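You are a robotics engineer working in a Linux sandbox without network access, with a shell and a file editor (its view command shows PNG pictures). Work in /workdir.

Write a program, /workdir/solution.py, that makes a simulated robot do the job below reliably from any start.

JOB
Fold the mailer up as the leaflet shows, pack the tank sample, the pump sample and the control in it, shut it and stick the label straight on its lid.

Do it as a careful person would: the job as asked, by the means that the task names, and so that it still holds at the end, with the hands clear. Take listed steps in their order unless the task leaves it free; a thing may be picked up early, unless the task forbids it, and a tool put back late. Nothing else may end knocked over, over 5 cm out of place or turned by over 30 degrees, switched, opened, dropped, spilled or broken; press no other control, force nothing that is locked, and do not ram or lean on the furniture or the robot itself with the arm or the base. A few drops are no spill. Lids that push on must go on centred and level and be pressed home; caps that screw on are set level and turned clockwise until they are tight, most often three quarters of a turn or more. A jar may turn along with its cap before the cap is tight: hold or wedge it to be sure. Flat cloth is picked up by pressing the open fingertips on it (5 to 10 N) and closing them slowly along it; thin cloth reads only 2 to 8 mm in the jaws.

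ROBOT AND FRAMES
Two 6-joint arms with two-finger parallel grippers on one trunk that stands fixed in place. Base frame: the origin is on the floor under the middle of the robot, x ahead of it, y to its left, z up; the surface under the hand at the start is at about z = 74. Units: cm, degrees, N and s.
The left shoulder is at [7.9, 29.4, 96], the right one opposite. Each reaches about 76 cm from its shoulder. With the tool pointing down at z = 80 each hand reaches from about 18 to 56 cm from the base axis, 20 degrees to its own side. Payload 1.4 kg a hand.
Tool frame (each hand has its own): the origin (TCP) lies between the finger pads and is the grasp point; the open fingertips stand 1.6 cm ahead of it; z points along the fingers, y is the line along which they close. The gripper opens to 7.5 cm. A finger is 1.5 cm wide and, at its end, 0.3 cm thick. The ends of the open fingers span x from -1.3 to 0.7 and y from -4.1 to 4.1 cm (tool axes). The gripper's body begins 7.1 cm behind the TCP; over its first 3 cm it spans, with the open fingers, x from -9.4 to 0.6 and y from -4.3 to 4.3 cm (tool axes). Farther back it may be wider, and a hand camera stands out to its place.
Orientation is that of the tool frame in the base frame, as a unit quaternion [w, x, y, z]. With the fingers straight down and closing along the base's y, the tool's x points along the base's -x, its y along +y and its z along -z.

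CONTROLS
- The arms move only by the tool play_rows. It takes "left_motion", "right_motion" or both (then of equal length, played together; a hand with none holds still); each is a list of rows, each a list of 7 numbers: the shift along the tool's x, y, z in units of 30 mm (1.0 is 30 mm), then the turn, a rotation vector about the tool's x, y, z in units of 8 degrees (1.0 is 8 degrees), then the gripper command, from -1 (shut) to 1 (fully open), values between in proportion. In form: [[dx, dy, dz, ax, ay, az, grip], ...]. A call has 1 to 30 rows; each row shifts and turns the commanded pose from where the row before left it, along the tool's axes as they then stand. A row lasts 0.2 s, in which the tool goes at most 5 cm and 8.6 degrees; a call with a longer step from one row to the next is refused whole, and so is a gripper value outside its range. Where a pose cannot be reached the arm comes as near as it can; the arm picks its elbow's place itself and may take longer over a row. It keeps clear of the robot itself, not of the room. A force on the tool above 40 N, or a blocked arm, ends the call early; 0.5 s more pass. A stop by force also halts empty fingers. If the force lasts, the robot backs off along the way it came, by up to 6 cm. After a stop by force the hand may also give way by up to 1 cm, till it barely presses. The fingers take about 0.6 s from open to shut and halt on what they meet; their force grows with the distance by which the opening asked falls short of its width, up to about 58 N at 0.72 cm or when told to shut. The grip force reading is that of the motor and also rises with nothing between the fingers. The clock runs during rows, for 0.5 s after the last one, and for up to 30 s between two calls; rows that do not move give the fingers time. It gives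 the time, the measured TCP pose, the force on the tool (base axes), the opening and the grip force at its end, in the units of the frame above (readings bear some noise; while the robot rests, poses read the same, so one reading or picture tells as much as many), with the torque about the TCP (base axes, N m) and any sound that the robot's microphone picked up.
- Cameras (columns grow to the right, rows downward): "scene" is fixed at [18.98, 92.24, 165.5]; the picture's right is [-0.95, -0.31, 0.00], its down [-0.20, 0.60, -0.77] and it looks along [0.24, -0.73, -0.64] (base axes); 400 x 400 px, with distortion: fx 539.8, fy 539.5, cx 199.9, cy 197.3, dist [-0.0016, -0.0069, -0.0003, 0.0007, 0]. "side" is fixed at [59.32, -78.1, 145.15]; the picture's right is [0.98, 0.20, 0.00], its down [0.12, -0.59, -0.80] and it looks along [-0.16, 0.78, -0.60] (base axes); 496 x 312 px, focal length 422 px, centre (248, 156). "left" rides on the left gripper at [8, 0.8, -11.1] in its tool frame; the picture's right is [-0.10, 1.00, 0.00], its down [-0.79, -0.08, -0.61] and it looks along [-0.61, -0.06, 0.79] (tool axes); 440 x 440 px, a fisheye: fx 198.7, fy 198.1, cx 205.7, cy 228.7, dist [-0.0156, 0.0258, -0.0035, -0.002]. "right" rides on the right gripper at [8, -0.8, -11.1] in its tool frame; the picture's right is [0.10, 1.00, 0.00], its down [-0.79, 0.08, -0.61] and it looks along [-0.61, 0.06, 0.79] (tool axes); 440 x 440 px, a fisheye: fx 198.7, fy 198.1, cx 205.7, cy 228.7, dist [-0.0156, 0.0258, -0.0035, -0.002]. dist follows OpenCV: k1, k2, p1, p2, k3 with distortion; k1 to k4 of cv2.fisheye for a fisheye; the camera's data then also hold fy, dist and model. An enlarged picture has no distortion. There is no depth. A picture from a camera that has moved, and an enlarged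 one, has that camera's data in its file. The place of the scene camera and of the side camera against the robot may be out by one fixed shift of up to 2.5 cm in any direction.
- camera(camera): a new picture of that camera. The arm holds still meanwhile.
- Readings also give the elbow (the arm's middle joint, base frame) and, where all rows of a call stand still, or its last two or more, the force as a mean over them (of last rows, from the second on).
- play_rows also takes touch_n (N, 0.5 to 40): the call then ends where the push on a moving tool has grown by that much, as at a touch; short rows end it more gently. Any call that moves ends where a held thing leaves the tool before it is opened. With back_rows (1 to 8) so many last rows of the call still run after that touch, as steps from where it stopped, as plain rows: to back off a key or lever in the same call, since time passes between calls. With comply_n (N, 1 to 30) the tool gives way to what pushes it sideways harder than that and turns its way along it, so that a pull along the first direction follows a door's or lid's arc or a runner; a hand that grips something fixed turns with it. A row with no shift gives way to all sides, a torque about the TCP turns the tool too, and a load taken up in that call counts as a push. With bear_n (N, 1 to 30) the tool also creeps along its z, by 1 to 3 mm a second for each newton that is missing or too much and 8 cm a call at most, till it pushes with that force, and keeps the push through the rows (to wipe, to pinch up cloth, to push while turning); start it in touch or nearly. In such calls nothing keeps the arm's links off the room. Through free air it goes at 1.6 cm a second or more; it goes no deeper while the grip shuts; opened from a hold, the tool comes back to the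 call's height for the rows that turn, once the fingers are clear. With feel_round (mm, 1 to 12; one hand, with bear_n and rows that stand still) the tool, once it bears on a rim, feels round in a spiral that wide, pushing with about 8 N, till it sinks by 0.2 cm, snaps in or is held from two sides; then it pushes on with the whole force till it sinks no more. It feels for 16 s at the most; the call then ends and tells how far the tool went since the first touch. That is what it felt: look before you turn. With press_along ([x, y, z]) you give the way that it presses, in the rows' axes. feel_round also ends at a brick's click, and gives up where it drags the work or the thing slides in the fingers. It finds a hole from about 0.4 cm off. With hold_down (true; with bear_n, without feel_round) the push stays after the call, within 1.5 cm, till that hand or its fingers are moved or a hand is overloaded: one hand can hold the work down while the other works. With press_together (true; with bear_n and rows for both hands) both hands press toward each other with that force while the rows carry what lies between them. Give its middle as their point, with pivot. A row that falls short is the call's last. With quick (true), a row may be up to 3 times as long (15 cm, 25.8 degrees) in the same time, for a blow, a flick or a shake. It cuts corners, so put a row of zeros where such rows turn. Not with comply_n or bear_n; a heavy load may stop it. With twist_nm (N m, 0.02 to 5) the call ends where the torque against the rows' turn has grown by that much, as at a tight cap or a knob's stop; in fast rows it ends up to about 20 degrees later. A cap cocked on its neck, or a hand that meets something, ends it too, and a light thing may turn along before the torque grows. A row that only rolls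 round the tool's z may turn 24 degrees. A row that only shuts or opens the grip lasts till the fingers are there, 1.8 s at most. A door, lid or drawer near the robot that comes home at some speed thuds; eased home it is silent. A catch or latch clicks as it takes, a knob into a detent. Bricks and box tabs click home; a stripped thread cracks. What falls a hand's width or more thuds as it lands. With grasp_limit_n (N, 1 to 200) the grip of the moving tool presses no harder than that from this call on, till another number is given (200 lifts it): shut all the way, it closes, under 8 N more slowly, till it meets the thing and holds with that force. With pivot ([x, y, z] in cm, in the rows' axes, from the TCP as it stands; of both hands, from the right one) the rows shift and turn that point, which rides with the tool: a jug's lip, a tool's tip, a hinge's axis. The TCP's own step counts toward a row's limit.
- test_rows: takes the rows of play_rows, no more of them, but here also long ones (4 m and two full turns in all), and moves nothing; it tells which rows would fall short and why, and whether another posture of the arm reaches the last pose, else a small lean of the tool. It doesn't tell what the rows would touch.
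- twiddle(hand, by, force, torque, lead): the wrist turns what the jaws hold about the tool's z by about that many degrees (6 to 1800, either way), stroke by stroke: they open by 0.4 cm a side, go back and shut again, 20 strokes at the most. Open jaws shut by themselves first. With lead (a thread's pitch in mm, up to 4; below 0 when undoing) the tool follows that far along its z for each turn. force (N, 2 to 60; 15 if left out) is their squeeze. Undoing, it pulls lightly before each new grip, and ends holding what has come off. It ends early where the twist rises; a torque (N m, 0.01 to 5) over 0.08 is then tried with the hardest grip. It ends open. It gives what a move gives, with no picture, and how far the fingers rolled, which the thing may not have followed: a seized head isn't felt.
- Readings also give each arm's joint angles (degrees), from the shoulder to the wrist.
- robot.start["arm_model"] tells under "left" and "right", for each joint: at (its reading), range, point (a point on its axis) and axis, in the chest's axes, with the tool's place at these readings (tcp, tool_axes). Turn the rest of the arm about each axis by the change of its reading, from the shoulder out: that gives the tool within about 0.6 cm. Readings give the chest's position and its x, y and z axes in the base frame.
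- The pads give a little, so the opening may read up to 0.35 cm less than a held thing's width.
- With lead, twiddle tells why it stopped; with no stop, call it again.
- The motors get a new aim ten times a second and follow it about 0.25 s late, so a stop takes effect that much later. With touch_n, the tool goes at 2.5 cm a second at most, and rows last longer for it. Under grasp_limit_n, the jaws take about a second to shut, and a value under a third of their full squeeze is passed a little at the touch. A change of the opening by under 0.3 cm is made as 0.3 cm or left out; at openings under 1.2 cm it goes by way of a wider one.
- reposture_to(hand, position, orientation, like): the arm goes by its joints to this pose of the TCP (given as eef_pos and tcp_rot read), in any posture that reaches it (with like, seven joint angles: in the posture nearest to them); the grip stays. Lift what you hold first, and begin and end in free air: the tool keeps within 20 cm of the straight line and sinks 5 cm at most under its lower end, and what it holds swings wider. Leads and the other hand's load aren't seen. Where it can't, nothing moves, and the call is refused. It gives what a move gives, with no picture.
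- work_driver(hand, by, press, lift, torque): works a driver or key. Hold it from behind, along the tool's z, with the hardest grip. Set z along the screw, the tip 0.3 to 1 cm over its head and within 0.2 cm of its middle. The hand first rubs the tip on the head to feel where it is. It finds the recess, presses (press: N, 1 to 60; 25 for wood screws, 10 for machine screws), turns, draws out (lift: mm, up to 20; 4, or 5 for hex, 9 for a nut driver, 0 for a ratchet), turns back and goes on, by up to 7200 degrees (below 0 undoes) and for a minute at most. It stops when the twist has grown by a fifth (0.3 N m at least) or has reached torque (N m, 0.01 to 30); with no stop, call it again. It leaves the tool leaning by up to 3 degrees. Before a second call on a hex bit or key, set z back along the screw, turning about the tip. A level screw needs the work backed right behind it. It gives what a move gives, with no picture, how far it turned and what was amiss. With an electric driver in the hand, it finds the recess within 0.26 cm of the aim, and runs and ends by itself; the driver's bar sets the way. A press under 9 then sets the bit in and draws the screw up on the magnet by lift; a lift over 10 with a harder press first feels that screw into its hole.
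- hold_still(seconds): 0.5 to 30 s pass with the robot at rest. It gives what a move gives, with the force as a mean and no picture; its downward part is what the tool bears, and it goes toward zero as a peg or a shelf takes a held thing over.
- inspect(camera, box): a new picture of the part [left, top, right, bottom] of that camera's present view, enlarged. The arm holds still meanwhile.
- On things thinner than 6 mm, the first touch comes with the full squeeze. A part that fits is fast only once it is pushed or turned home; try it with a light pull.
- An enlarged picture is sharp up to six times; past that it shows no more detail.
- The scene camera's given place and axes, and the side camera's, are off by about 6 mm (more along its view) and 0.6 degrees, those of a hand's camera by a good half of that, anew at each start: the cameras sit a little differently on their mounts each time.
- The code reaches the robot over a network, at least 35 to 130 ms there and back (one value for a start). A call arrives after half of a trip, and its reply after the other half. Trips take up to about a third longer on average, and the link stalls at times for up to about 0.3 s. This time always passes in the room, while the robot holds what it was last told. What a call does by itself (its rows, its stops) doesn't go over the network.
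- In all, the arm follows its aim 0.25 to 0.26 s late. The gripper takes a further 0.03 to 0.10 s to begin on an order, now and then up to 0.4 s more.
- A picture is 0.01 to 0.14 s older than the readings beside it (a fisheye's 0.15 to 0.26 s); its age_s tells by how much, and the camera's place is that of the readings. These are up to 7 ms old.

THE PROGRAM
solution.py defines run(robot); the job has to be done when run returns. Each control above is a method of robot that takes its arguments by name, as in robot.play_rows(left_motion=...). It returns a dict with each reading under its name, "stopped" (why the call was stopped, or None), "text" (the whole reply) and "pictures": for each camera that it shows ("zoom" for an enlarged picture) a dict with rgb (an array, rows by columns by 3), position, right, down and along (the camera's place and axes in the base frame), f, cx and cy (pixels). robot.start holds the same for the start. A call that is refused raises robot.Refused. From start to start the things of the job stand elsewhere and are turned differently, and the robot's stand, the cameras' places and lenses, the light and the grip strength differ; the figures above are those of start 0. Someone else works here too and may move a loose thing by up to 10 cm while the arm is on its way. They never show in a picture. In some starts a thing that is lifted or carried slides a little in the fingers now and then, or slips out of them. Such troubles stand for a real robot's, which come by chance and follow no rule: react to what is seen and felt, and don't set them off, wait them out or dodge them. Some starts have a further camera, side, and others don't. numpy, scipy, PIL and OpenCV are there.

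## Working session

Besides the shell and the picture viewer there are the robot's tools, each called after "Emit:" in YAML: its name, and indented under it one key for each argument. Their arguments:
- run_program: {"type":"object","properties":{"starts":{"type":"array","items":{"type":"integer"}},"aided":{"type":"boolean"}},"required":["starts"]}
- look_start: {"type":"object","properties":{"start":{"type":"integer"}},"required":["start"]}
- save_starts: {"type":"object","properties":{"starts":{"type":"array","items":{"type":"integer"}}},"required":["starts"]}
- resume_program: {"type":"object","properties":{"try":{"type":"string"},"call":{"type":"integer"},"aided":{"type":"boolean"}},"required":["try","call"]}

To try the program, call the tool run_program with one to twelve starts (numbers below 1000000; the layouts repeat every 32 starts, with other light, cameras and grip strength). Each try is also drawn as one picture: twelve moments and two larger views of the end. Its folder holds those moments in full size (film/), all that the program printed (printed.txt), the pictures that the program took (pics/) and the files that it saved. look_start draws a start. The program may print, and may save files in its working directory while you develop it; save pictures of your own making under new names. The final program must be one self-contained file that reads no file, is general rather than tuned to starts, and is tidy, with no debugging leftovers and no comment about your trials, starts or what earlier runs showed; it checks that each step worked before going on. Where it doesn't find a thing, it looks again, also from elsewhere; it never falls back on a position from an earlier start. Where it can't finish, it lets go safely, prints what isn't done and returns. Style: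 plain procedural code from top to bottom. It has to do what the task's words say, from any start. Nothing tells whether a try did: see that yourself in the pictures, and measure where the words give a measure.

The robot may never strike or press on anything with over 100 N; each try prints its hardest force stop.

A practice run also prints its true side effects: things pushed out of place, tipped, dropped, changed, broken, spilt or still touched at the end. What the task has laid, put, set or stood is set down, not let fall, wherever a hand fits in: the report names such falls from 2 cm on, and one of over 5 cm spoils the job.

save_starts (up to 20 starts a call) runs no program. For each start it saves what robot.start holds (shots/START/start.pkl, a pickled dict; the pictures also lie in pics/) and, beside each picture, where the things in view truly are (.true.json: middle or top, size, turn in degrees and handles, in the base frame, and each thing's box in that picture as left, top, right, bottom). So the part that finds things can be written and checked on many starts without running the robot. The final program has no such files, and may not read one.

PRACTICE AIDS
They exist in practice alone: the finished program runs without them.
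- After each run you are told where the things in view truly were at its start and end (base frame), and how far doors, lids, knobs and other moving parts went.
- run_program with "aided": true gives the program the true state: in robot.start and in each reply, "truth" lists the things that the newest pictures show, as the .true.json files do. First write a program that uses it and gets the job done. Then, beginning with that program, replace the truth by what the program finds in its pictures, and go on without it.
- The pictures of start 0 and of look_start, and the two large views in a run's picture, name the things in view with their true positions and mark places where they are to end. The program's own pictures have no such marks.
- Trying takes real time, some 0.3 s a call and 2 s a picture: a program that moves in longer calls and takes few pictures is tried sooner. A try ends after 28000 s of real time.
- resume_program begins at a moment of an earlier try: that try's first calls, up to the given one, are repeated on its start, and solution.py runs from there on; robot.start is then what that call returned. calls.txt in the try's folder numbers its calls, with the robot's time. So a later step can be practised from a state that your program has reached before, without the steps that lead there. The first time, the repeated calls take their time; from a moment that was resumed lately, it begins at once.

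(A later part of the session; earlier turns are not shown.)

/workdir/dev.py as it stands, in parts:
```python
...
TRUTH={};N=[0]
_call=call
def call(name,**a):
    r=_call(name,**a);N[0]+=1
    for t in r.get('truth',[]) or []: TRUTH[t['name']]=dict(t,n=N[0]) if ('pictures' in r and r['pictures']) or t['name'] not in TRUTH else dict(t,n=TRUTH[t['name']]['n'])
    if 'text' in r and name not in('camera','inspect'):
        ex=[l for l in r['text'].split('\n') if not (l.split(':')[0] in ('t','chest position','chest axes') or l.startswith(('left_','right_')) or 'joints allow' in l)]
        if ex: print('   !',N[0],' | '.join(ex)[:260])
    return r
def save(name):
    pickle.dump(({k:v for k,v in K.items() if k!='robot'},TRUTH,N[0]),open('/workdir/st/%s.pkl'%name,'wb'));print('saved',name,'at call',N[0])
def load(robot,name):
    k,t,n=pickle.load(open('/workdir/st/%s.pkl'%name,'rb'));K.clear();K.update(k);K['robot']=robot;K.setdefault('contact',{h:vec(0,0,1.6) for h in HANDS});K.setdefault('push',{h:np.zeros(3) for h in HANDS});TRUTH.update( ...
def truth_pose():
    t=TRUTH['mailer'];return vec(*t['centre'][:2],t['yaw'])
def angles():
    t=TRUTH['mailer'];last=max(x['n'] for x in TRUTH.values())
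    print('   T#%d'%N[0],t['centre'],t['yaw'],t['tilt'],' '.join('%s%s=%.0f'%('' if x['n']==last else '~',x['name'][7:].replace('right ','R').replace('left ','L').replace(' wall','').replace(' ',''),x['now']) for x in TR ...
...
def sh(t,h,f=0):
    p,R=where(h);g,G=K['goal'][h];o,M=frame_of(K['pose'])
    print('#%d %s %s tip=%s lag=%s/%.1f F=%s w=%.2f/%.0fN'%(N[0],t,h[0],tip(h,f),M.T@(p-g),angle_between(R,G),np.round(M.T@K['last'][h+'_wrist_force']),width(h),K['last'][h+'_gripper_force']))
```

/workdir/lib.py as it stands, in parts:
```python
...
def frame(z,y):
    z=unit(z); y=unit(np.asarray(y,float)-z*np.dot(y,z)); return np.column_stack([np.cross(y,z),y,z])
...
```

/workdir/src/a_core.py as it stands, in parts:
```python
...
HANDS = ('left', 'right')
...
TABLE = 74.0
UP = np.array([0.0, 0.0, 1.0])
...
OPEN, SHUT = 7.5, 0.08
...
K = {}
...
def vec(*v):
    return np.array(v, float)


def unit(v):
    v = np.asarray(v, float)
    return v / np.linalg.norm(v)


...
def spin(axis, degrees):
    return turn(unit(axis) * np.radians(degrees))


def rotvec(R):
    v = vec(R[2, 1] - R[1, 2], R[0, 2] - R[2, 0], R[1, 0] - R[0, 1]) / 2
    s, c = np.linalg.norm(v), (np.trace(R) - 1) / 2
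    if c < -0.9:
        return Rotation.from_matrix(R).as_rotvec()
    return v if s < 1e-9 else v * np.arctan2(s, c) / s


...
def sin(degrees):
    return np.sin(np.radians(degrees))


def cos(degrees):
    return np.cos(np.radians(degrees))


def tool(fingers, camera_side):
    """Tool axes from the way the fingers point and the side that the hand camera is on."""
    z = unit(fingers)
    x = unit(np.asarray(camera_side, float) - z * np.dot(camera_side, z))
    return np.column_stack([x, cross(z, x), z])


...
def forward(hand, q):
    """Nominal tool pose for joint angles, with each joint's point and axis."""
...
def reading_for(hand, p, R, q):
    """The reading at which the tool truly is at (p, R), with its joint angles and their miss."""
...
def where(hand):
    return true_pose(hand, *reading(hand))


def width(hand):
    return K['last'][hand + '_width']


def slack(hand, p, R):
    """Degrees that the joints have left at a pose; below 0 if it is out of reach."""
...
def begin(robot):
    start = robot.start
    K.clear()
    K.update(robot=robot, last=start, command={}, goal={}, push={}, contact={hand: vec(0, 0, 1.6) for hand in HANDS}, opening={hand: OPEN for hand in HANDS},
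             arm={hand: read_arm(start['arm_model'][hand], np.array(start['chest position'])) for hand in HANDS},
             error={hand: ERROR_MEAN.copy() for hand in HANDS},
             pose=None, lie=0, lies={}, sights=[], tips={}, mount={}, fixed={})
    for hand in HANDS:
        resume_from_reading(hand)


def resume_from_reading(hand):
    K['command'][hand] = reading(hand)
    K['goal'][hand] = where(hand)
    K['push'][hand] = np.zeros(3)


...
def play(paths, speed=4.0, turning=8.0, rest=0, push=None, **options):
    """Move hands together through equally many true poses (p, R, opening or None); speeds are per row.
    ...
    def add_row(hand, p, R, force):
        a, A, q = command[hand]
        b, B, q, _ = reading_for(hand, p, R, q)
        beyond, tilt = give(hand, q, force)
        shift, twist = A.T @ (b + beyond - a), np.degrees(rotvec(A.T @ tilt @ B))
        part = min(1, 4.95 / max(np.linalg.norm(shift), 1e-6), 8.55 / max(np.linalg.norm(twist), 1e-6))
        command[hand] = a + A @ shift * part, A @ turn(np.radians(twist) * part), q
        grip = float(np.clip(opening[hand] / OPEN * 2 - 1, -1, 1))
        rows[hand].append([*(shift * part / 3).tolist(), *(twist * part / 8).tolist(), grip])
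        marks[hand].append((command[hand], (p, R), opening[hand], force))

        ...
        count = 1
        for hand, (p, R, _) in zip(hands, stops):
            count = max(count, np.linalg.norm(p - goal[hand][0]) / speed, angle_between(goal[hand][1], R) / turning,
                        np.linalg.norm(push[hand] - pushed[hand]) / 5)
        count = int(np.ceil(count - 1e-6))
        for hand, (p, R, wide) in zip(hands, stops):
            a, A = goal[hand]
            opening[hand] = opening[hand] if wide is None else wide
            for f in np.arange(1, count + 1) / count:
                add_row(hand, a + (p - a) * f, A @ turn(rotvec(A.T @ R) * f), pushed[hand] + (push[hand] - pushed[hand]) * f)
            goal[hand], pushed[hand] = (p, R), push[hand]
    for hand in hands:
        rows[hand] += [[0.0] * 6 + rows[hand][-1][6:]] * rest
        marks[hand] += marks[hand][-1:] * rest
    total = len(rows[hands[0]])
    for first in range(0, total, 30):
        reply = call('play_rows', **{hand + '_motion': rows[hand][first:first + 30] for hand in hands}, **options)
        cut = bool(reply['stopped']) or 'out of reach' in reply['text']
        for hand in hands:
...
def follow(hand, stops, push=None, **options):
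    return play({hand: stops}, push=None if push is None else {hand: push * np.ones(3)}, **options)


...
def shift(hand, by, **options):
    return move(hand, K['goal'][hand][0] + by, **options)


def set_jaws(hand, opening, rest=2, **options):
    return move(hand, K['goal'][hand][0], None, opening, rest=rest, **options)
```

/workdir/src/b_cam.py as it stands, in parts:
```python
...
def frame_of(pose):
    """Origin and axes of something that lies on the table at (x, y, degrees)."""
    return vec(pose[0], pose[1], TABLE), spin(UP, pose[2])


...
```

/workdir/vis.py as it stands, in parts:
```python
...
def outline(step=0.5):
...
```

```bash
cd /workdir; cat > src/d_mailer.py <<'E'


# ---------------------------------------------------------------- the mailer's panels

def both_sides(half):
    return half + [(-x, y) for x, y in half[::-1]]


# Each panel on the flat blank: what it hangs on, a point of its crease, the way outward from it, and its outline.
PANELS = {'base': (None, (0, 0), (0, 0), both_sides([(8.79, -5.15), (8.79, 5.15)])),
          'front': ('base', (0, -5.15), (0, -1), both_sides([(8.5, -10.87), (8.5, -5.15)])),
          'back': ('base', (0, 5.15), (0, 1), both_sides([(8.5, 5.15), (8.5, 10.95)])),
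          'lid': ('back', (0, 10.95), (0, 1), both_sides([(7.7, 10.95), (7.7, 20.9)])),
          'tuck': ('lid', (0, 20.9), (0, 1), both_sides([(7.27, 20.9), (7.27, 23.7), (7.1, 24.55), (6.62, 25.28),
                                                         (5.9, 25.76), (5.07, 25.93)]))}
for side_name, s_ in (('right', 1), ('left', -1)):
    for name_, parent_, hinge_, outline_ in (
            ('front ear', 'front', (8.48, -8), [(8.48, -10.7), (10.67, -10.53), (13.2, -9.07), (13.2, -5.78), (8.48, -5.45)]),
            ('back ear', 'back', (8.48, 8), [(8.48, 5.45), (13.2, 5.78), (13.2, 9.07), (10.67, 10.53), (8.48, 10.7)]),
            ('outer', 'base', (8.79, 0), [(8.79, -5.25), (14.6, -5.25), (14.6, 5.25), (8.79, 5.25)]),
            ('top', side_name + ' outer', (14.6, 0), [(14.6, -4.9), (15.24, -4.85), (15.24, 4.85), (14.6, 4.9)]),
            ('inner', side_name + ' top', (15.24, 0), [(15.24, -4.82), (20.88, -4.53), (20.88, 4.53), (15.24, 4.82)]),
            ('wing', 'lid', (7.64, 16), [(7.64, 11.2), (8.9, 11.45), (9.95, 12.1), (11.0, 13.1), (11.9, 14.25),
                                         (12.6, 15.35), (12.6, 18.41), (7.64, 20.25)])):
        PANELS[side_name + ' ' + name_] = (parent_, (s_ * hinge_[0], hinge_[1]), (s_, 0), [(s_ * x, y) for x, y in outline_][::s_])
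ACROSS = {'right': 1, 'left': -1}
SPRING = 20


def panel_frame(name, folds=None, base=None):
    """Origin and axes that take a point of the flat blank (z from the card's middle) to where it is on a panel."""
    parent, hinge, outward, _ = PANELS[name]
    if parent is None:
        origin, axes = frame_of(K['pose']) if base is None else base
        return origin + axes[:, 2] * CARD / 2, axes
    origin, axes = panel_frame(parent, folds, base)
    angle = folds[name] if folds and name in folds else K['folds'].get(name, 0.0)
    fold, hinge = spin((outward[1], -outward[0], 0), angle), vec(*hinge, 0)
    return origin + axes @ (hinge - fold @ hinge), axes @ fold


def on_panel(name, x, y, z=0.0, folds=None, base=None):
    origin, axes = panel_frame(name, folds, base)
    return origin + axes @ vec(x, y, z)


def place(x, y, z):
    """A point given in the mailer's frame."""
    origin, axes = frame_of(K['pose'])
    return origin + axes @ vec(x, y, z)


def way(x, y, z):
    """A direction given in the mailer's frame."""
    return frame_of(K['pose'])[1] @ vec(x, y, z)


def tip_at(point, R, opening=SHUT, finger=0, depth=1.6):
    """The stop at which a fingertip (finger 1 or -1 by its side along the tool's y, 0 for the middle) is at a point."""
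    return point - R @ vec(0, finger * opening / 2, depth), R, opening
E
python3 - <<'E'
s=open('/workdir/src/a_core.py').read()
s=s.replace("push={}, contact","push={}, trim={}, folds={}, contact")
s=s.replace("""    K['push'][hand] = np.zeros(3)
""","""    K['push'][hand], K['trim'][hand] = np.zeros(3), np.zeros(3)
""")
s=s.replace("""        b, B, q, _ = reading_for(hand, p, R, q)
        beyond, tilt""","""        b, B, q, _ = reading_for(hand, p + K['trim'][hand], R, q)
        beyond, tilt""")
s=s.replace("""            for f in np.arange(1, count + 1) / count:
                add_row""","""            for f in np.arange(1, count + 1) / count:
                K['trim'][hand] = K['trim'][hand] * np.exp(-np.linalg.norm(p - a) / count / 8)
                add_row""")
s+='''

def settle(hand):
    """Take out what the joints' friction has left between a free hand and its goal, for the moves nearby."""
    miss = K['goal'][hand][0] - where(hand)[0]
    if np.linalg.norm(miss) < 0.8:
        K['trim'][hand] = K['trim'][hand] + miss
'''
open('/workdir/src/a_core.py','w').write(s)
d=open('/workdir/dev.py').read()
d=d.replace("K['robot']=robot;","K['robot']=robot;K.setdefault('folds',{});K.setdefault('trim',{h:np.zeros(3) for h in HANDS});")
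d=d.replace("TRUTH[t['name']]=dict(t,n=N[0]) if ('pictures' in r and r['pictures']) or t['name'] not in TRUTH else dict(t,n=TRUTH[t['name']]['n'])","TRUTH[t['name']]=dict(t,n=N[0])")
d+='''
TN={'front':'front wall','back':'back wall','lid':'lid','tuck':'tuck flap'}
for _s in ('left','right'):
    TN.update({_s+' front ear':_s+' front ear',_s+' back ear':_s+' back ear',_s+' outer':_s+' outer wall',_s+' top':_s+' wall top',_s+' inner':_s+' inner wall',_s+' wing':_s+' lid wing'})
def tfold():
    for k,v in TN.items():
        if 'mailer '+v in TRUTH: K['folds'][k]=TRUTH['mailer '+v]['now']
def ts(show=True):
    """pose and folds from the newest truth"""
    t=TRUTH['mailer'];K['pose']=truth_pose()+K['toff'];tfold()
    if show: angles()
_tsync=tsync
def tsync(c='scene',size=45):
    _tsync(c,size);tfold()
# gripper as points in the tool frame
def _hull(V,n=7):
    V=np.array(V,float);out=[V]
    for i in range(len(V)):
        for j in range(i): out.append(V[i]+(V[j]-V[i])*np.linspace(0,1,2+int(np.linalg.norm(V[j]-V[i])/0.6))[1:-1,None])
    return np.vstack(out)
_F=np.vstack([_hull([(0.65,0,1.6),(-0.55,0,1.6),(0.65,0.2,1.6),(-0.55,0.2,1.6),(0.65,0.73,-1.25),(0.65,0,-1.25),(-3,0,-1.25),(-3,0.4,-1.25)]),
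    _hull([(0.65,0.73,-1.25),(0.65,0,-1.25),(-3,0,-1.25),(-3,0.4,-1.25),(0.7,2.6,-5.6),(0.7,0,-7),(0.7,2.6,-7),(-8,0,-7),(-8,1.0,-7)])])
_B=_hull([(x,y,z) for x in(-9.4,0.6) for y in(-4.4,4.4) for z in(-7.1,-10)])
_W=np.array([(-4.4+3.2*cos(a),3.2*sin(a),z) for a in range(0,360,20) for z in np.arange(-10,-25,-0.8)])
_C=np.vstack([vec(8,0,-11.4)+1.5*np.array([unit(v) for v in np.random.default_rng(0).normal(size=(60,3))]),_hull([(8,0,-11.4),(-1.5,0,-14.5)])])
def grip_points(stop):
    p,R,w=stop
    return {k:p+v@R.T for k,v in dict(fp=_F+(0,w/2,0),fm=(_F+(0,w/2,0))*(1,-1,1),body=_B,wrist=_W,cam=_C).items()}
def clear(stop,folds=None,base=None,limit=0.6):
    """which parts come nearer than limit to which panels"""
    out=[]
    for k,P in grip_points(stop).items():
        d=P[:,2].min()-TABLE
        if d<limit: out.append('%s-table %.1f'%(k,d))
        for n in PANELS:
            o,M=panel_frame(n,folds,base);Q=(P-o)@M;poly=np.array(PANELS[n][3],float)
            e=np.roll(poly,-1,0)-poly;nn=np.column_stack([e[:,1],-e[:,0]])/np.linalg.norm(e,axis=1)[:,None]
            if ((poly.mean(0)-poly)*nn).sum(1).max()>0: nn=-nn
            d2=(Q[:,:2]@nn.T-(poly*nn).sum(1)).max(1);dz=np.abs(Q[:,2])-0.15
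            d=np.hypot(np.maximum(d2,0),np.maximum(dz,0)).min()
            if d<limit: out.append('%s-%s %.1f'%(k,n,d))
    return out
def tryrows(paths):
    """test_rows on stops; returns the text"""
    a={}
    for h,st in paths.items():
        p,R,q=K['command'][h];rows=[]
        for s in st:
            b,B,q,_=reading_for(h,s[0],s[1],q)
            rows.append([*(R.T@(b-p)/3).tolist(),*(np.degrees(rotvec(R.T@B))/8).tolist(),float((s[2] if s[2] is not None else 7.5)/7.5*2-1)]);p,R=b,B
        a[h+'_motion']=rows
    try: return _call('test_rows',**a)['text']
    except K['robot'].Refused as e: return 'refused '+str(e)
'''
open('/workdir/dev.py','w').write(d)
E
cat > src/e_fold.py <<'E'


# ---------------------------------------------------------------- folding

def pry_front_wall(hand):
    """One fingertip pins the base, the other one takes the wall's edge and lifts it by rocking the hand."""
    start, x = K['folds'].get('front', 0.0), 3.5 * ACROSS[hand]
    inset = min(2.0, 7.1 - 5.72 * cos(start))
    pin = place(x, inset - 5.15, CARD)

    def rocked(degrees):
        return tool(way(0, -sin(degrees - 2.3), -cos(degrees - 2.3)), way(ACROSS[hand], 0, 0))

    def edge(fold):
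        return vec(inset + 5.72 * cos(fold), 5.72 * sin(fold))

    def bearing(fold):
        return np.degrees(np.arctan2(*edge(fold)[::-1]))

    finger = 1 if rocked(0)[:, 1] @ way(0, 1, 0) > 0 else -1
    follow(hand, [tip_at(pin + 5 * UP, rocked(0), OPEN, finger), tip_at(pin + 1.5 * UP, rocked(0), OPEN, finger)])
    follow(hand, [tip_at(pin + 0.7 * UP, rocked(0), OPEN, finger)], speed=0.4)
    settle(hand)
    K['contact'][hand] = vec(0, finger * (1.5 if start < 4 else 3.5), 1.6)
    follow(hand, [tip_at(pin, rocked(0), OPEN, finger)] * 2, speed=0.4, push=-16 * UP)
    follow(hand, [(*tip_at(pin, rocked(0), edge(start)[0], finger)[:2], 0)], grasp_limit_n=12, rest=1)
    K['contact'][hand] = vec(0, finger * 3.3, 1.6)
    stops = []
    for fold in np.linspace(start, start + (24 if start < 4 else 46), 7)[1:]:
        rock = bearing(fold) - bearing(start)
        stops.append((*tip_at(pin, rocked(rock), edge(fold) @ vec(cos(rock), sin(rock)), finger)[:2], 0))
    sh('shut',hand,finger)
    follow(hand, stops, push=-26 * UP, turning=4)
    sh('rocked',hand,finger);angles()
    follow(hand, [tip_at(pin, rocked(rock), width(hand), finger)], push=-3 * UP, grasp_limit_n=200)
    follow(hand, [tip_at(pin + 0.3 * UP, rocked(rock), OPEN, finger), tip_at(pin + 8 * UP, rocked(rock / 2), OPEN, finger)], push=0)
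    K['contact'][hand] = vec(0, 0, 1.6)
E
cat > solution.py <<'E'
import sys; sys.path.insert(0,'/workdir')
from dev import *
def run(robot):
    load(robot,'cal396');K['toff']=K['pose']-truth_pose()
    h='right';tsync()
    for k in range(4):
        pry_front_wall(h);ts()
        if K['folds']['front']>50:break
    save('pried')
    print(tryrows({h:[tip_at(place(3,-5,5),tool(way(0,sin(a),-cos(a)),way(1,0,0))) for a in (0,10,20,30,40,50)]}))
E
```

```text
(no output)
```

Emit:
resume_program:
  try: "013_start29"
  call: 29
  aided: true

```text
start 29: the program ran to its end; ended at 89 s after 30 calls; force stops 0; side effects: none; picture: runs/030_start29/film.png
truly, at the start (base frame, cm): mailer middle [39.6, -6.9, 74.1], turned -90.0 degrees; tank sample middle [58.1, 24.5, 75.7], turned -67.0 degrees; mailer inside top [40.0, -6.9, 74.3], turned -90.0 degrees; pump sample middle [47.1, 17.0, 75.7], turned -46.0 degrees; control middle [58.3, 9.7, 75.7], turned 124.0 degrees; label middle [48.1, -35.8, 81.5], turned -74.0 degrees; mailer right outer wall middle [39.6, -18.6, 74.1], turned to -0.0 degrees (shut 90.0, open 0.0); mailer right front ear middle [31.7, -17.6, 74.1], turned to -0.0 degrees (shut 90.0, open 0.0); mailer right wall top middle [39.6, -21.9, 74.1], turned to -0.0 degrees (shut 90.0, open 0.0); red lead middle [38.4, 56.0, 74.2]; mailer right inner wall middle [39.6, -25.0, 74.1], turned to -0.0 degrees (shut 90.0, open 0.0); white lead middle [38.4, 44.0, 74.2]; mailer front wall middle [31.6, -6.9, 74.1], turned to 0.0 degrees (shut 90.0, open 0.0); mailer right back ear middle [47.5, -17.6, 74.1], turned to 0.0 degrees (shut 90.0, open 0.0); mailer back wall middle [47.7, -6.9, 74.1], turned to -0.0 degrees (shut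 90.0, open 0.0); red plug middle [50.4, 53.8, 74.6], turned -90.0 degrees
truly, at the end (base frame, cm): mailer middle [42.6, -6.8, 74.2], turned -90.0 degrees; tank sample middle [58.1, 24.5, 75.7], turned -67.0 degrees; mailer inside top [43.0, -6.8, 74.3], turned -90.0 degrees; pump sample middle [47.1, 17.0, 75.7], turned -46.0 degrees; control middle [58.3, 9.7, 75.7], turned 124.0 degrees; label middle [48.1, -35.8, 81.5], turned -74.0 degrees; mailer front wall middle [35.7, -6.8, 76.4], turned to 50.7 degrees (shut 90.0, open 0.0); mailer right front ear middle [35.8, -17.6, 76.3], turned to 0.0 degrees (shut 90.0, open 0.0); mailer right outer wall middle [42.7, -18.5, 74.2], turned to 0.2 degrees (shut 90.0, open 0.0); mailer left front ear middle [35.7, 3.9, 76.3], turned to 0.0 degrees (shut 90.0, open 0.0); mailer right wall top middle [42.8, -21.8, 74.2], turned to -0.1 degrees (shut 90.0, open 0.0); mailer back wall middle [50.7, -6.7, 74.2], turned to -0.0 degrees (shut 90.0, open 0.0); mailer right inner wall middle [42.8, -24.9, 74.2], turned to -0.0 degrees (shut 90.0, open 0.0); mailer left outer wall middle [42.5, 5.0, 74.2], turned to 0.1 degrees (shut 90.0, open 0.0); mailer right back ear middle [50.6, -17.5, 74.2], turned to 0.2 degrees (shut 90.0, open 0.0); mailer left wall top middle [42.5, 8.2, 74.2], turned to -0.1 degrees (shut 90.0, open 0.0)
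truly, parts that move: mailer right outer wall turns from 90 (shut) to 0 (open) degrees: -0 at the start, -0 to 0.7 on the way, 0.2 at the end; mailer right front ear turns from 90 (shut) to 0 (open) degrees: -0 at the start, -0 to -0 on the way, 0 at the end; mailer right wall top turns from 90 (shut) to 0 (open) degrees: -0 at the start, -0.1 to -0 on the way, -0.1 at the end; mailer right inner wall turns from 90 (shut) to 0 (open) degrees: -0 at the start, -0 to -0 on the way, -0 at the end; mailer front wall turns from 90 (shut) to 0 (open) degrees: 0 at the start, 0 to 100.8 on the way, 50.7 at the end; mailer right back ear turns from 90 (shut) to 0 (open) degrees: 0 at the start, 0 to 0.2 on the way, 0.2 at the end; mailer back wall turns from 90 (shut) to 0 (open) degrees: -0 at the start, -0 to 0.1 on the way, -0 at the end; mailer left front ear turns from 90 (shut) to 0 (open) degrees: -0 at the start, -0 to -0 on the way, 0 at the end
   T#30 [39.6, -6.9, 74.1] -90.0 0 
#34 shut r tip=[ 3.59 -4.47  0.  ] lag=[ 0.07 -0.49 -0.23]/1.1 F=[-3. -1. 18.] w=6.73/9N
#35 rocked r tip=[ 3.58 -4.44 -0.09] lag=[ 0.06 -0.44 -0.41]/1.2 F=[-1. -2. 23.] w=6.60/10N
   T#35 [39.5, -6.9, 74.1] -90.0 0 front=23
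   T#37 [39.7, -6.9, 74.2] -90.0 0 front=5
#41 shut r tip=[ 3.61 -4.37 -0.03] lag=[ 0.1  -0.49 -0.29]/0.8 F=[ 1. -2. 18.] w=6.86/10N
#42 rocked r tip=[ 3.75 -5.02  0.09] lag=[ 0.2  -0.62 -0.55]/2.6 F=[-4.  4. 18.] w=5.35/14N
   T#42 [39.9, -7.0, 74.1] -90.0 0 front=42
   T#44 [40.3, -7.0, 74.2] -90.0 0 front=18
#48 shut r tip=[ 3.66 -4.33 -0.03] lag=[ 0.15 -0.54 -0.25]/1.2 F=[ 1. -2. 16.] w=6.53/9N
#49 rocked r tip=[ 3.66 -4.77 -0.01] lag=[ 0.13 -0.71 -0.6 ]/2.4 F=[-0. -3. 20.] w=5.25/12N
   T#49 [40.7, -6.9, 74.1] -90.0 0 front=54
   T#51 [40.9, -7.0, 74.2] -90.0 0 front=26
#55 shut r tip=[ 3.64 -3.97 -0.01] lag=[ 0.11 -0.48 -0.26]/1.0 F=[-2.  1. 15.] w=6.53/6N
#56 rocked r tip=[ 3.63 -4.05 -0.05] lag=[ 0.11  0.44 -1.24]/1.3 F=[ 0. -2. 20.] w=3.04/0N
   T#56 [40.8, -7.0, 74.1] -90.0 0 front=101
   T#58 [42.6, -6.8, 74.2] -90.0 0 front=51
saved pried at call 58
every row is in reach
```

```bash
cd /workdir; cat >> src/e_fold.py <<'E'


def wall_grip(hand, x, fold, lean=0.0, opening=0, height=4.0, base=None):
    """The stop at which a hand holds the front wall from above, leaning outward."""
    origin, axes = panel_frame('front', {'front': fold}, base)
    side = ACROSS[hand]
    return origin + axes @ vec(x, -5.15 - height, 0), axes @ tool((-side * sin(lean), cos(lean), 0), (side, 0, 0)), opening
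E
cat > solution.py <<'E'
import sys; sys.path.insert(0,'/workdir')
from dev import *
def run(robot):
    load(robot,'pried')
    h='right';X=3.5
    def take():
        ts(False);a=max(K['folds']['front'],62)
        p,R,_=wall_grip(h,X,a,0,height=4.0)
        follow(h,[(p-R[:,2]*5,R,4.5),(p,R,4.5)],speed=2);set_jaws(h,0);ts();return a
    def go(a,b):
        follow(h,[wall_grip(h,X,t) for t in np.linspace(a,b,8)[1:]],push=-4*UP,turning=5);sh('at %d'%b,h);angles()
    def leave(b):
        r=0.6*(b-13);a=max(62,r+3)
        follow(h,[wall_grip(h,X,t) for t in np.linspace(b,a,5)[1:]],turning=6,push=0);set_jaws(h,4.5)
        shift(h,-K['goal'][h][1][:,2]*5);print('REST');ts()
    a=take();go(a,100);call('hold_still',seconds=25);sh('held',h);angles();leave(100)
    a=take();go(a,100);go(100,60);go(60,100);go(100,60);go(60,100);leave(100)
    a=take();go(a,125);leave(125)
    a=take();go(a,55);set_jaws(h,4.5);shift(h,-K['goal'][h][1][:,2]*5);print('REST');ts()
    follow(h,[tip_at(place(X,-1,9),tool(-UP,way(1,0,0))),tip_at(place(X,-3,3),tool(-UP,way(1,0,0)))]);
E
```

```text
(no output)
```

Emit:
resume_program:
  try: "030_start29"
  call: 58
  aided: true

```text
start 29: the program ran to its end; ended at 172 s after 29 calls; force stops 0; side effects: none; picture: runs/031_start29/film.png
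truly, at the start (base frame, cm): mailer middle [39.6, -6.9, 74.1], turned -90.0 degrees; tank sample middle [58.1, 24.5, 75.7], turned -67.0 degrees; mailer inside top [40.0, -6.9, 74.3], turned -90.0 degrees; pump sample middle [47.1, 17.0, 75.7], turned -46.0 degrees; control middle [58.3, 9.7, 75.7], turned 124.0 degrees; label middle [48.1, -35.8, 81.5], turned -74.0 degrees; mailer right outer wall middle [39.6, -18.6, 74.1], turned to -0.0 degrees (shut 90.0, open 0.0); mailer right front ear middle [31.7, -17.6, 74.1], turned to -0.0 degrees (shut 90.0, open 0.0); mailer right wall top middle [39.6, -21.9, 74.1], turned to -0.0 degrees (shut 90.0, open 0.0); red lead middle [38.4, 56.0, 74.2]; mailer right inner wall middle [39.6, -25.0, 74.1], turned to -0.0 degrees (shut 90.0, open 0.0); white lead middle [38.4, 44.0, 74.2]; mailer front wall middle [31.6, -6.9, 74.1], turned to 0.0 degrees (shut 90.0, open 0.0); mailer right back ear middle [47.5, -17.6, 74.1], turned to 0.0 degrees (shut 90.0, open 0.0); mailer back wall middle [47.7, -6.9, 74.1], turned to -0.0 degrees (shut 90.0, open 0.0); red plug middle [50.4, 53.8, 74.6], turned -90.0 degrees
truly, at the end (base frame, cm): mailer middle [44.8, -5.9, 74.2], turned -92.0 degrees; tank sample middle [58.1, 24.5, 75.7], turned -67.0 degrees; mailer inside top [45.2, -6.0, 74.3], turned -92.0 degrees; pump sample middle [47.6, 18.2, 75.7], turned -35.0 degrees; control middle [58.3, 9.7, 75.7], turned 124.0 degrees; label middle [48.1, -35.8, 81.5], turned -74.0 degrees; mailer front wall middle [37.9, -5.7, 76.4], turned to 52.3 degrees (shut 90.0, open 0.0); mailer right front ear middle [37.6, -16.5, 76.3], turned to 0.0 degrees (shut 90.0, open 0.0); mailer right outer wall middle [44.4, -17.7,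 74.2], turned to 0.1 degrees (shut 90.0, open 0.0); mailer right wall top middle [44.3, -20.9, 74.2], turned to -0.0 degrees (shut 90.0, open 0.0); mailer back wall middle [52.8, -6.2, 74.2], turned to -0.1 degrees (shut 90.0, open 0.0); mailer right back ear middle [52.3, -17.0, 74.2], turned to 0.3 degrees (shut 90.0, open 0.0); mailer left front ear middle [38.3, 5.0, 76.3], turned to 0.0 degrees (shut 90.0, open 0.0); mailer right inner wall middle [44.2, -24.1, 74.2], turned to -0.0 degrees (shut 90.0, open 0.0); mailer left outer wall middle [45.2, 5.8, 74.2], turned to 0.7 degrees (shut 90.0, open 0.0); mailer left back ear middle [53.1, 4.5, 74.2], turned to 1.2 degrees (shut 90.0, open 0.0)
truly, parts that move: mailer right outer wall turns from 90 (shut) to 0 (open) degrees: -0 at the start, -0 to 0.7 on the way, 0.1 at the end; mailer right front ear turns from 90 (shut) to 0 (open) degrees: -0 at the start, -0 to -0 on the way, 0 at the end; mailer right wall top turns from 90 (shut) to 0 (open) degrees: -0 at the start, -0.1 to -0 on the way, -0 at the end; mailer right inner wall turns from 90 (shut) to 0 (open) degrees: -0 at the start, -0 to -0 on the way, -0 at the end; mailer front wall turns from 90 (shut) to 0 (open) degrees: 0 at the start, 0 to 111.8 on the way, 52.3 at the end; mailer right back ear turns from 90 (shut) to 0 (open) degrees: 0 at the start, 0 to 0.3 on the way, 0.3 at the end; mailer back wall turns from 90 (shut) to 0 (open) degrees: -0 at the start, -0.1 to 0.1 on the way, -0.1 at the end; mailer left front ear turns from 90 (shut) to 0 (open) degrees: -0 at the start, -0 to -0 on the way, 0 at the end
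   T#60 [43.1, -6.6, 74.2] -90.0 0 front=61
#61 at 100 r tip=[ 3.47 -4.82  2.72] lag=[-0.04 -0.09  0.21]/0.3 F=[ 4. -4.  4.] w=0.23/51N
   T#61 [43.2, -6.6, 74.1] -90.0 0 front=99
#62 held r tip=[ 3.44 -4.8   2.73] lag=[-0.07 -0.07  0.22]/0.3 F=[ 1. -2.  5.] w=0.23/50N
   T#62 [43.2, -6.6, 74.1] -90.0 0 front=99
REST
   T#65 [43.4, -6.5, 74.2] -90.0 0 front=56
   T#67 [43.4, -6.5, 74.1] -90.0 0 front=62
#68 at 100 r tip=[ 3.47 -4.91  2.56] lag=[-0.03 -0.18  0.05]/0.2 F=[ 3. -4.  3.] w=0.20/50N
   T#68 [43.4, -6.4, 74.1] -90.0 0 front=99
#69 at 60 r tip=[ 3.39 -6.45  2.32] lag=[-0.11 -0.09  0.09]/0.2 F=[-2. -0.  5.] w=0.20/50N
   T#69 [43.5, -6.4, 74.1] -90.0 0 front=60
#70 at 100 r tip=[ 3.47 -4.86  2.58] lag=[-0.03 -0.13  0.07]/0.2 F=[ 1. -4.  3.] w=0.20/50N
   T#70 [43.5, -6.4, 74.1] -90.0 0 front=99
#71 at 60 r tip=[ 3.37 -6.47  2.33] lag=[-0.12 -0.11  0.11]/0.5 F=[-1.  0.  7.] w=0.20/50N
   T#71 [43.5, -6.4, 74.1] -90.0 0 front=60
#72 at 100 r tip=[ 3.45 -4.82  2.59] lag=[-0.05 -0.1   0.08]/0.3 F=[ 3. -5.  4.] w=0.20/50N
   T#72 [43.5, -6.4, 74.1] -90.0 0 front=99
REST
   T#75 [43.5, -6.4, 74.2] -90.0 0 front=56
   T#77 [43.5, -6.4, 74.2] -90.0 0 front=62
#78 at 125 r tip=[1.07 0.45 2.66] lag=[-2.3   3.87  0.72]/15.0 F=[ 11. -25.  12.] w=0.23/50N
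   T#78 [47.6, -4.8, 74.2] -92.0 0 front=112
REST
   T#81 [44.5, -5.9, 74.2] -92.0 0 front=61
   T#83 [44.5, -5.9, 74.2] -92.0 0 front=59
#84 at 55 r tip=[ 3.34 -6.56  2.21] lag=[-0.14 -0.09  0.06]/2.5 F=[-0. -1.  6.] w=0.23/49N
   T#84 [44.8, -5.9, 74.2] -92.0 0 front=52
REST
   T#86 [44.8, -5.9, 74.2] -92.0 0 front=52
```

```bash
cd /workdir; cat >> src/e_fold.py <<'E'


def leaning(hand, outward, forward=0.0, camera=(0, -1, 0)):
    """Tool axes with the hand leaning out to its own side and the fingers pointing toward the lid by so many degrees."""
    return tool(way(-ACROSS[hand] * np.tan(np.radians(outward)), np.tan(np.radians(forward)), -1), way(*camera))


def hold_down(hand, x, y, R, force=18):
    spot = place(x, y, CARD)
    follow(hand, [tip_at(spot + 8 * UP, R), tip_at(spot + UP, R)])
    follow(hand, [tip_at(spot, R)], speed=0.5)
    shift(hand, 0, push=-force * UP)


def let_up(hand, height=9):
    shift(hand, 0.3 * UP, push=0)
    shift(hand, height * UP)
E
cat > solution.py <<'E'
import sys; sys.path.insert(0,'/workdir')
from dev import *
def run(robot):
    load(robot,'pried')
    h='right';X=5
    R=leaning(h,25,0,(0,1,0));R=leaning(h,25,0,(0,-1,0))
    follow(h,[tip_at(place(X,-10,9),R)])
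    hold_down('left',-5,3.5,leaning('left',30));sh('hold','left');ts()
    for top in (125,145,160,175):
        follow(h,[tip_at(place(X,-10,7),R),tip_at(place(X,-10,3.5),R),tip_at(place(X,-7,3.5),R)],speed=2)
        for a,b in ((80,110),(120,top)):
            follow(h,[tip_at(on_panel('front',X,-9.4,-0.35,{'front':t}),R) for t in np.linspace(a,b,5)],speed=1,push=3*way(0,sin(b),cos(b)));sh('push',h);ts()
        follow(h,[tip_at(on_panel('front',X,-9.4,-0.35,{'front':t}),R) for t in np.linspace(top,85,5)]+[tip_at(place(X,-9,4),R)],push=0,speed=1.5);print('REST');ts()
    let_up('left');save('frontflat')
E
```

```text
(no output)
```

Emit:
resume_program:
  try: "030_start29"
  call: 58
  aided: true

```text
start 29: the program ran to its end; ended at 131 s after 22 calls; force stops 0; side effects: lab box front is still touched; picture: runs/032_start29/film.png
truly, at the start (base frame, cm): mailer middle [39.6, -6.9, 74.1], turned -90.0 degrees; tank sample middle [58.1, 24.5, 75.7], turned -67.0 degrees; mailer inside top [40.0, -6.9, 74.3], turned -90.0 degrees; pump sample middle [47.1, 17.0, 75.7], turned -46.0 degrees; control middle [58.3, 9.7, 75.7], turned 124.0 degrees; label middle [48.1, -35.8, 81.5], turned -74.0 degrees; mailer right outer wall middle [39.6, -18.6, 74.1], turned to -0.0 degrees (shut 90.0, open 0.0); mailer right front ear middle [31.7, -17.6, 74.1], turned to -0.0 degrees (shut 90.0, open 0.0); mailer right wall top middle [39.6, -21.9, 74.1], turned to -0.0 degrees (shut 90.0, open 0.0); red lead middle [38.4, 56.0, 74.2]; mailer right inner wall middle [39.6, -25.0, 74.1], turned to -0.0 degrees (shut 90.0, open 0.0); white lead middle [38.4, 44.0, 74.2]; mailer front wall middle [31.6, -6.9, 74.1], turned to 0.0 degrees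 (shut 90.0, open 0.0); mailer right back ear middle [47.5, -17.6, 74.1], turned to 0.0 degrees (shut 90.0, open 0.0); mailer back wall middle [47.7, -6.9, 74.1], turned to -0.0 degrees (shut 90.0, open 0.0); red plug middle [50.4, 53.8, 74.6], turned -90.0 degrees
truly, at the end (base frame, cm): mailer middle [42.8, -6.9, 74.1], turned -89.0 degrees; tank sample middle [58.1, 24.5, 75.7], turned -67.0 degrees; mailer inside top [43.2, -6.9, 74.3], turned -89.0 degrees; pump sample middle [47.1, 17.0, 75.7], turned -46.0 degrees; control middle [58.3, 9.7, 75.7], turned 124.0 degrees; label middle [48.1, -35.8, 81.5], turned -74.0 degrees; mailer right front ear middle [37.2, -17.8, 76.8], turned to -1.1 degrees (shut 90.0, open 0.0); mailer front wall middle [36.9, -7.0, 76.9], turned to 74.5 degrees (shut 90.0, open 0.0); mailer right outer wall middle [43.1, -18.6, 74.2], turned to 0.2 degrees (shut 90.0, open 0.0); mailer left back ear middle [50.5, 4.0, 74.2], turned to 0.2 degrees (shut 90.0, open 0.0); mailer left outer wall middle [42.5, 4.9, 74.2], turned to 0.1 degrees (shut 90.0, open 0.0); mailer back wall middle [50.9, -6.7, 74.2], turned to 0.1 degrees (shut 90.0, open 0.0); mailer left front ear middle [36.6, 3.7, 76.8], turned to -1.1 degrees (shut 90.0, open 0.0); mailer right wall top middle [43.2, -21.9, 74.2], turned to -0.1 degrees (shut 90.0, open 0.0); mailer left wall top middle [42.5, 8.1, 74.2], turned to -0.1 degrees (shut 90.0, open 0.0); mailer right inner wall middle [43.3, -25.0, 74.2], turned to -0.0 degrees (shut 90.0, open 0.0)
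truly, parts that move: mailer right outer wall turns from 90 (shut) to 0 (open) degrees: -0 at the start, -0 to 0.2 on the way, 0.2 at the end; mailer right front ear turns from 90 (shut) to 0 (open) degrees: -0 at the start, -12 to -0 on the way, -1.1 at the end; mailer right wall top turns from 90 (shut) to 0 (open) degrees: -0 at the start, -0.1 to -0 on the way, -0.1 at the end; mailer right inner wall turns from 90 (shut) to 0 (open) degrees: -0 at the start, -0 to -0 on the way, -0 at the end; mailer front wall turns from 90 (shut) to 0 (open) degrees: 0 at the start, 0 to 140.7 on the way, 74.5 at the end; mailer right back ear turns from 90 (shut) to 0 (open) degrees: 0 at the start, 0 to 0.2 on the way, 0.2 at the end; mailer back wall turns from 90 (shut) to 0 (open) degrees: -0 at the start, -0 to 0.1 on the way, 0.1 at the end; mailer left front ear turns from 90 (shut) to 0 (open) degrees: 0 at the start, -12 to 0 on the way, -1.1 at the end
#62 hold l tip=[-5.46  3.48 -0.11] lag=[-0.42  0.01 -0.39]/1.9 F=[-2. -6. 20.] w=0.00/39N
   T#62 [42.6, -6.8, 74.1] -90.0 0 front=51
#64 push r tip=[ 4.96 -4.4   5.16] lag=[-0.02 -0.35  0.89]/1.2 F=[ 1. -5.  3.] w=0.00/36N
   T#64 [42.6, -6.8, 74.1] -90.0 0 front=108
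#65 push r tip=[ 5.   -2.99  4.14] lag=[0.01 0.01 0.3 ]/0.3 F=[ 1. -4.  2.] w=0.00/36N
   T#65 [42.7, -6.8, 74.1] -90.0 0 front=127
REST
   T#66 [42.7, -6.8, 74.1] -90.0 0 front=58
#68 push r tip=[ 4.92 -3.98  4.46] lag=[-0.07  0.04  0.19]/0.4 F=[ 1. -5.  2.] w=0.00/36N
   T#68 [42.7, -6.8, 74.1] -90.0 0 front=118
#69 push r tip=[ 5.01 -3.12  2.99] lag=[ 0.   -1.19  0.12]/2.4 F=[ 1. -7.  4.] w=0.00/36N
   T#69 [42.7, -6.8, 74.1] -89.0 0 Rfrontear=-1 front=135 Lfrontear=-1
REST
   T#70 [42.7, -6.8, 74.1] -89.0 0 Rfrontear=-1 front=72 Lfrontear=-1
#72 push r tip=[ 5.08 -4.11  4.2 ] lag=[ 0.07 -0.08 -0.06]/0.6 F=[ 1. -5.  0.] w=0.00/36N
   T#72 [42.7, -6.8, 74.1] -89.0 0 Rfrontear=-1 front=119 Lfrontear=-1
#73 push r tip=[ 4.77 -3.44  2.38] lag=[-0.22 -2.05  0.44]/4.5 F=[ 1. -9.  7.] w=0.00/36N
   T#73 [42.7, -6.8, 74.1] -89.0 0 Rfrontear=-6 front=138 Lfrontear=-6
REST
   T#74 [42.7, -6.8, 74.1] -89.0 0 front=74
#76 push r tip=[ 5.07 -3.96  4.25] lag=[ 0.05  0.05 -0.01]/0.7 F=[ 1. -6. -1.] w=0.00/35N
   T#76 [42.7, -6.8, 74.2] -89.0 0 front=120
#77 push r tip=[ 4.69 -3.61  1.93] lag=[-0.3  -2.51  1.04]/5.8 F=[ 2. -8. 10.] w=0.00/36N
   T#77 [42.8, -6.9, 74.1] -89.0 0 Rfrontear=-12 front=141 Lfrontear=-12
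REST
   T#78 [42.8, -6.9, 74.1] -89.0 0 Rfrontear=-1 front=75 Lfrontear=-1
saved frontflat at call 80
```

```bash
cd /workdir; cat >> dev.py <<'E'
def arm_points(h,p,R,w=1.0):
    """sample points of the arm (nominal), with part index"""
    foot=K['arm'][h]['point'][0]
    q0=np.radians([-SIDE[h]*np.degrees(np.arctan2(p[1]-foot[1],p[0]-foot[0])),35,100,30,90,0])
    a,A,q,miss=reading_for(h,p,R,q0);_,_,P,X=forward(h,q)
    L=lambda u,v,n:u+(v-u)*np.linspace(0,1,n)[:,None]
    T=lambda *v:a+A@vec(*v)
    parts=[L(P[2],P[3],8),L(P[3],P[4],3),L(P[4],P[5],3),L(T(-4.4,0,-13),T(-4.4,0,-10),2),
      np.array([T(x,y,-8.6) for x in(-8,-4.4,-0.8) for y in(-3,0,3)]),np.array([T(-1.2,s*(w/2+0.7),-4) for s in(1,-1)]+[T(-4.5,s*(w/2+0.4),-5) for s in(1,-1)]),
      np.array([T(0,s*w/2,0.6) for s in(1,-1)]),L(T(8,0.8*SIDE[h],-11.3),T(2,0,-13),3)]
    return np.vstack(parts),np.concatenate([[i]*len(x) for i,x in enumerate(parts)]),miss,q
E
cat > solution.py <<'E'
import sys; sys.path.insert(0,'/workdir')
from dev import *
def run(robot):
    load(robot,'cal396');rng=np.random.default_rng(1);log=[]
    play({h:[(vec(33,24*SIDE[h],90),tool((0.1,-0.5*SIDE[h],-1),(-1,0,0)),1.0)] for h in HANDS})
    def rand(h,near):
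        s=SIDE[h]
        while True:
            az=rng.uniform(60,300) if rng.random()<0.75 else rng.uniform(0,360)
            R=tool((rng.uniform(0,1.5) if near else rng.uniform(-0.3,0.6),-s*rng.uniform(-0.1,1.5),-1),(cos(az),s*sin(az),0))
            p=vec(rng.uniform(20,36),s*rng.uniform(-2,22),rng.uniform(76,88)) if near else vec(rng.uniform(32,46),s*rng.uniform(0,12),rng.uniform(76,86))
            if slack(h,p,R)>5: return p,R,1.0
    def plate(P): return np.hypot(np.maximum(P[:,0]-15,0),np.maximum(np.abs(P[:,2]-88)-3,0))
    n=0
    while n<300:
        s=rand('right',True);P,_,_,_=arm_points('right',*s)
        if not 1.5<plate(P).min()<9: continue
        log.append((None,s,tryrows({'right':[s]})));n+=1
    n=0
    while n<500:
        a,b=rand('left',False),rand('right',False)
        d=np.linalg.norm(arm_points('left',*a)[0][:,None]-arm_points('right',*b)[0][None],axis=2).min()
        if not 2<d<13: continue
        log.append((a,b,tryrows({'left':[a],'right':[b]})));n+=1
    pickle.dump(log,open('/workdir/st/coll.pkl','wb'))
E
```

```text
(no output)
```

Emit:
resume_program:
  try: "013_start29"
  call: 29

```text
start 29: the program ran to its end; ended at 145 s after 801 calls; force stops 0; side effects: none; picture: runs/033_start29/film.png
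truly, at the start (base frame, cm): mailer middle [39.6, -6.9, 74.1], turned -90.0 degrees; tank sample middle [58.1, 24.5, 75.7], turned -67.0 degrees; mailer inside top [40.0, -6.9, 74.3], turned -90.0 degrees; pump sample middle [47.1, 17.0, 75.7], turned -46.0 degrees; control middle [58.3, 9.7, 75.7], turned 124.0 degrees; label middle [48.1, -35.8, 81.5], turned -74.0 degrees; mailer right outer wall middle [39.6, -18.6, 74.1], turned to -0.0 degrees (shut 90.0, open 0.0); mailer right front ear middle [31.7, -17.6, 74.1], turned to -0.0 degrees (shut 90.0, open 0.0); mailer right wall top middle [39.6, -21.9, 74.1], turned to -0.0 degrees (shut 90.0, open 0.0); red lead middle [38.4, 56.0, 74.2]; mailer right inner wall middle [39.6, -25.0, 74.1], turned to -0.0 degrees (shut 90.0, open 0.0); white lead middle [38.4, 44.0, 74.2]; mailer front wall middle [31.6, -6.9, 74.1], turned to 0.0 degrees (shut 90.0, open 0.0); mailer right back ear middle [47.5, -17.6, 74.1], turned to 0.0 degrees (shut 90.0, open 0.0); mailer back wall middle [47.7, -6.9, 74.1], turned to -0.0 degrees (shut 90.0, open 0.0); red plug middle [50.4, 53.8, 74.6], turned -90.0 degrees
truly, at the end (base frame, cm): mailer middle [39.6, -6.9, 74.1], turned -90.0 degrees; tank sample middle [58.1, 24.5, 75.7], turned -67.0 degrees; mailer inside top [40.0, -6.9, 74.3], turned -90.0 degrees; pump sample middle [47.1, 17.0, 75.7], turned -46.0 degrees; control middle [58.3, 9.7, 75.7], turned 124.0 degrees; label middle [48.1, -35.8, 81.5], turned -74.0 degrees; mailer right inner wall middle [39.6, -25.0, 74.1], turned to -0.0 degrees (shut 90.0, open 0.0); mailer right wall top middle [39.6, -21.9, 74.1], turned to -0.0 degrees (shut 90.0, open 0.0); mailer right front ear middle [31.7, -17.6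, 74.1], turned to -0.0 degrees (shut 90.0, open 0.0); mailer right outer wall middle [39.6, -18.6, 74.1], turned to -0.0 degrees (shut 90.0, open 0.0); mailer left inner wall middle [39.6, 11.2, 74.1], turned to -0.0 degrees (shut 90.0, open 0.0); mailer right back ear middle [47.5, -17.6, 74.1], turned to 0.0 degrees (shut 90.0, open 0.0); mailer front wall middle [31.6, -6.9, 74.1], turned to 0.0 degrees (shut 90.0, open 0.0); mailer left wall top middle [39.6, 8.1, 74.1], turned to -0.0 degrees (shut 90.0, open 0.0); label feeder middle [52.3, -34.6, 77.7], turned -74.0 degrees; white lead middle [38.4, 44.0, 74.2]
truly, parts that move: mailer right outer wall turns from 90 (shut) to 0 (open) degrees: -0 at the start, -0 to -0 on the way, -0 at the end; mailer right front ear turns from 90 (shut) to 0 (open) degrees: -0 at the start, -0 to -0 on the way, -0 at the end; mailer right wall top turns from 90 (shut) to 0 (open) degrees: -0 at the start, -0 to -0 on the way, -0 at the end; mailer right inner wall turns from 90 (shut) to 0 (open) degrees: -0 at the start, -0 to -0 on the way, -0 at the end; mailer front wall turns from 90 (shut) to 0 (open) degrees: 0 at the start, 0 to 0 on the way, 0 at the end; mailer right back ear turns from 90 (shut) to 0 (open) degrees: 0 at the start, 0 to 0 on the way, 0 at the end; mailer back wall turns from 90 (shut) to 0 (open) degrees: -0 at the start, -0 to -0 on the way, -0 at the end; mailer left inner wall turns from 90 (shut) to 0 (open) degrees: -0 at the start, -0 to -0 on the way, -0 at the end
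```

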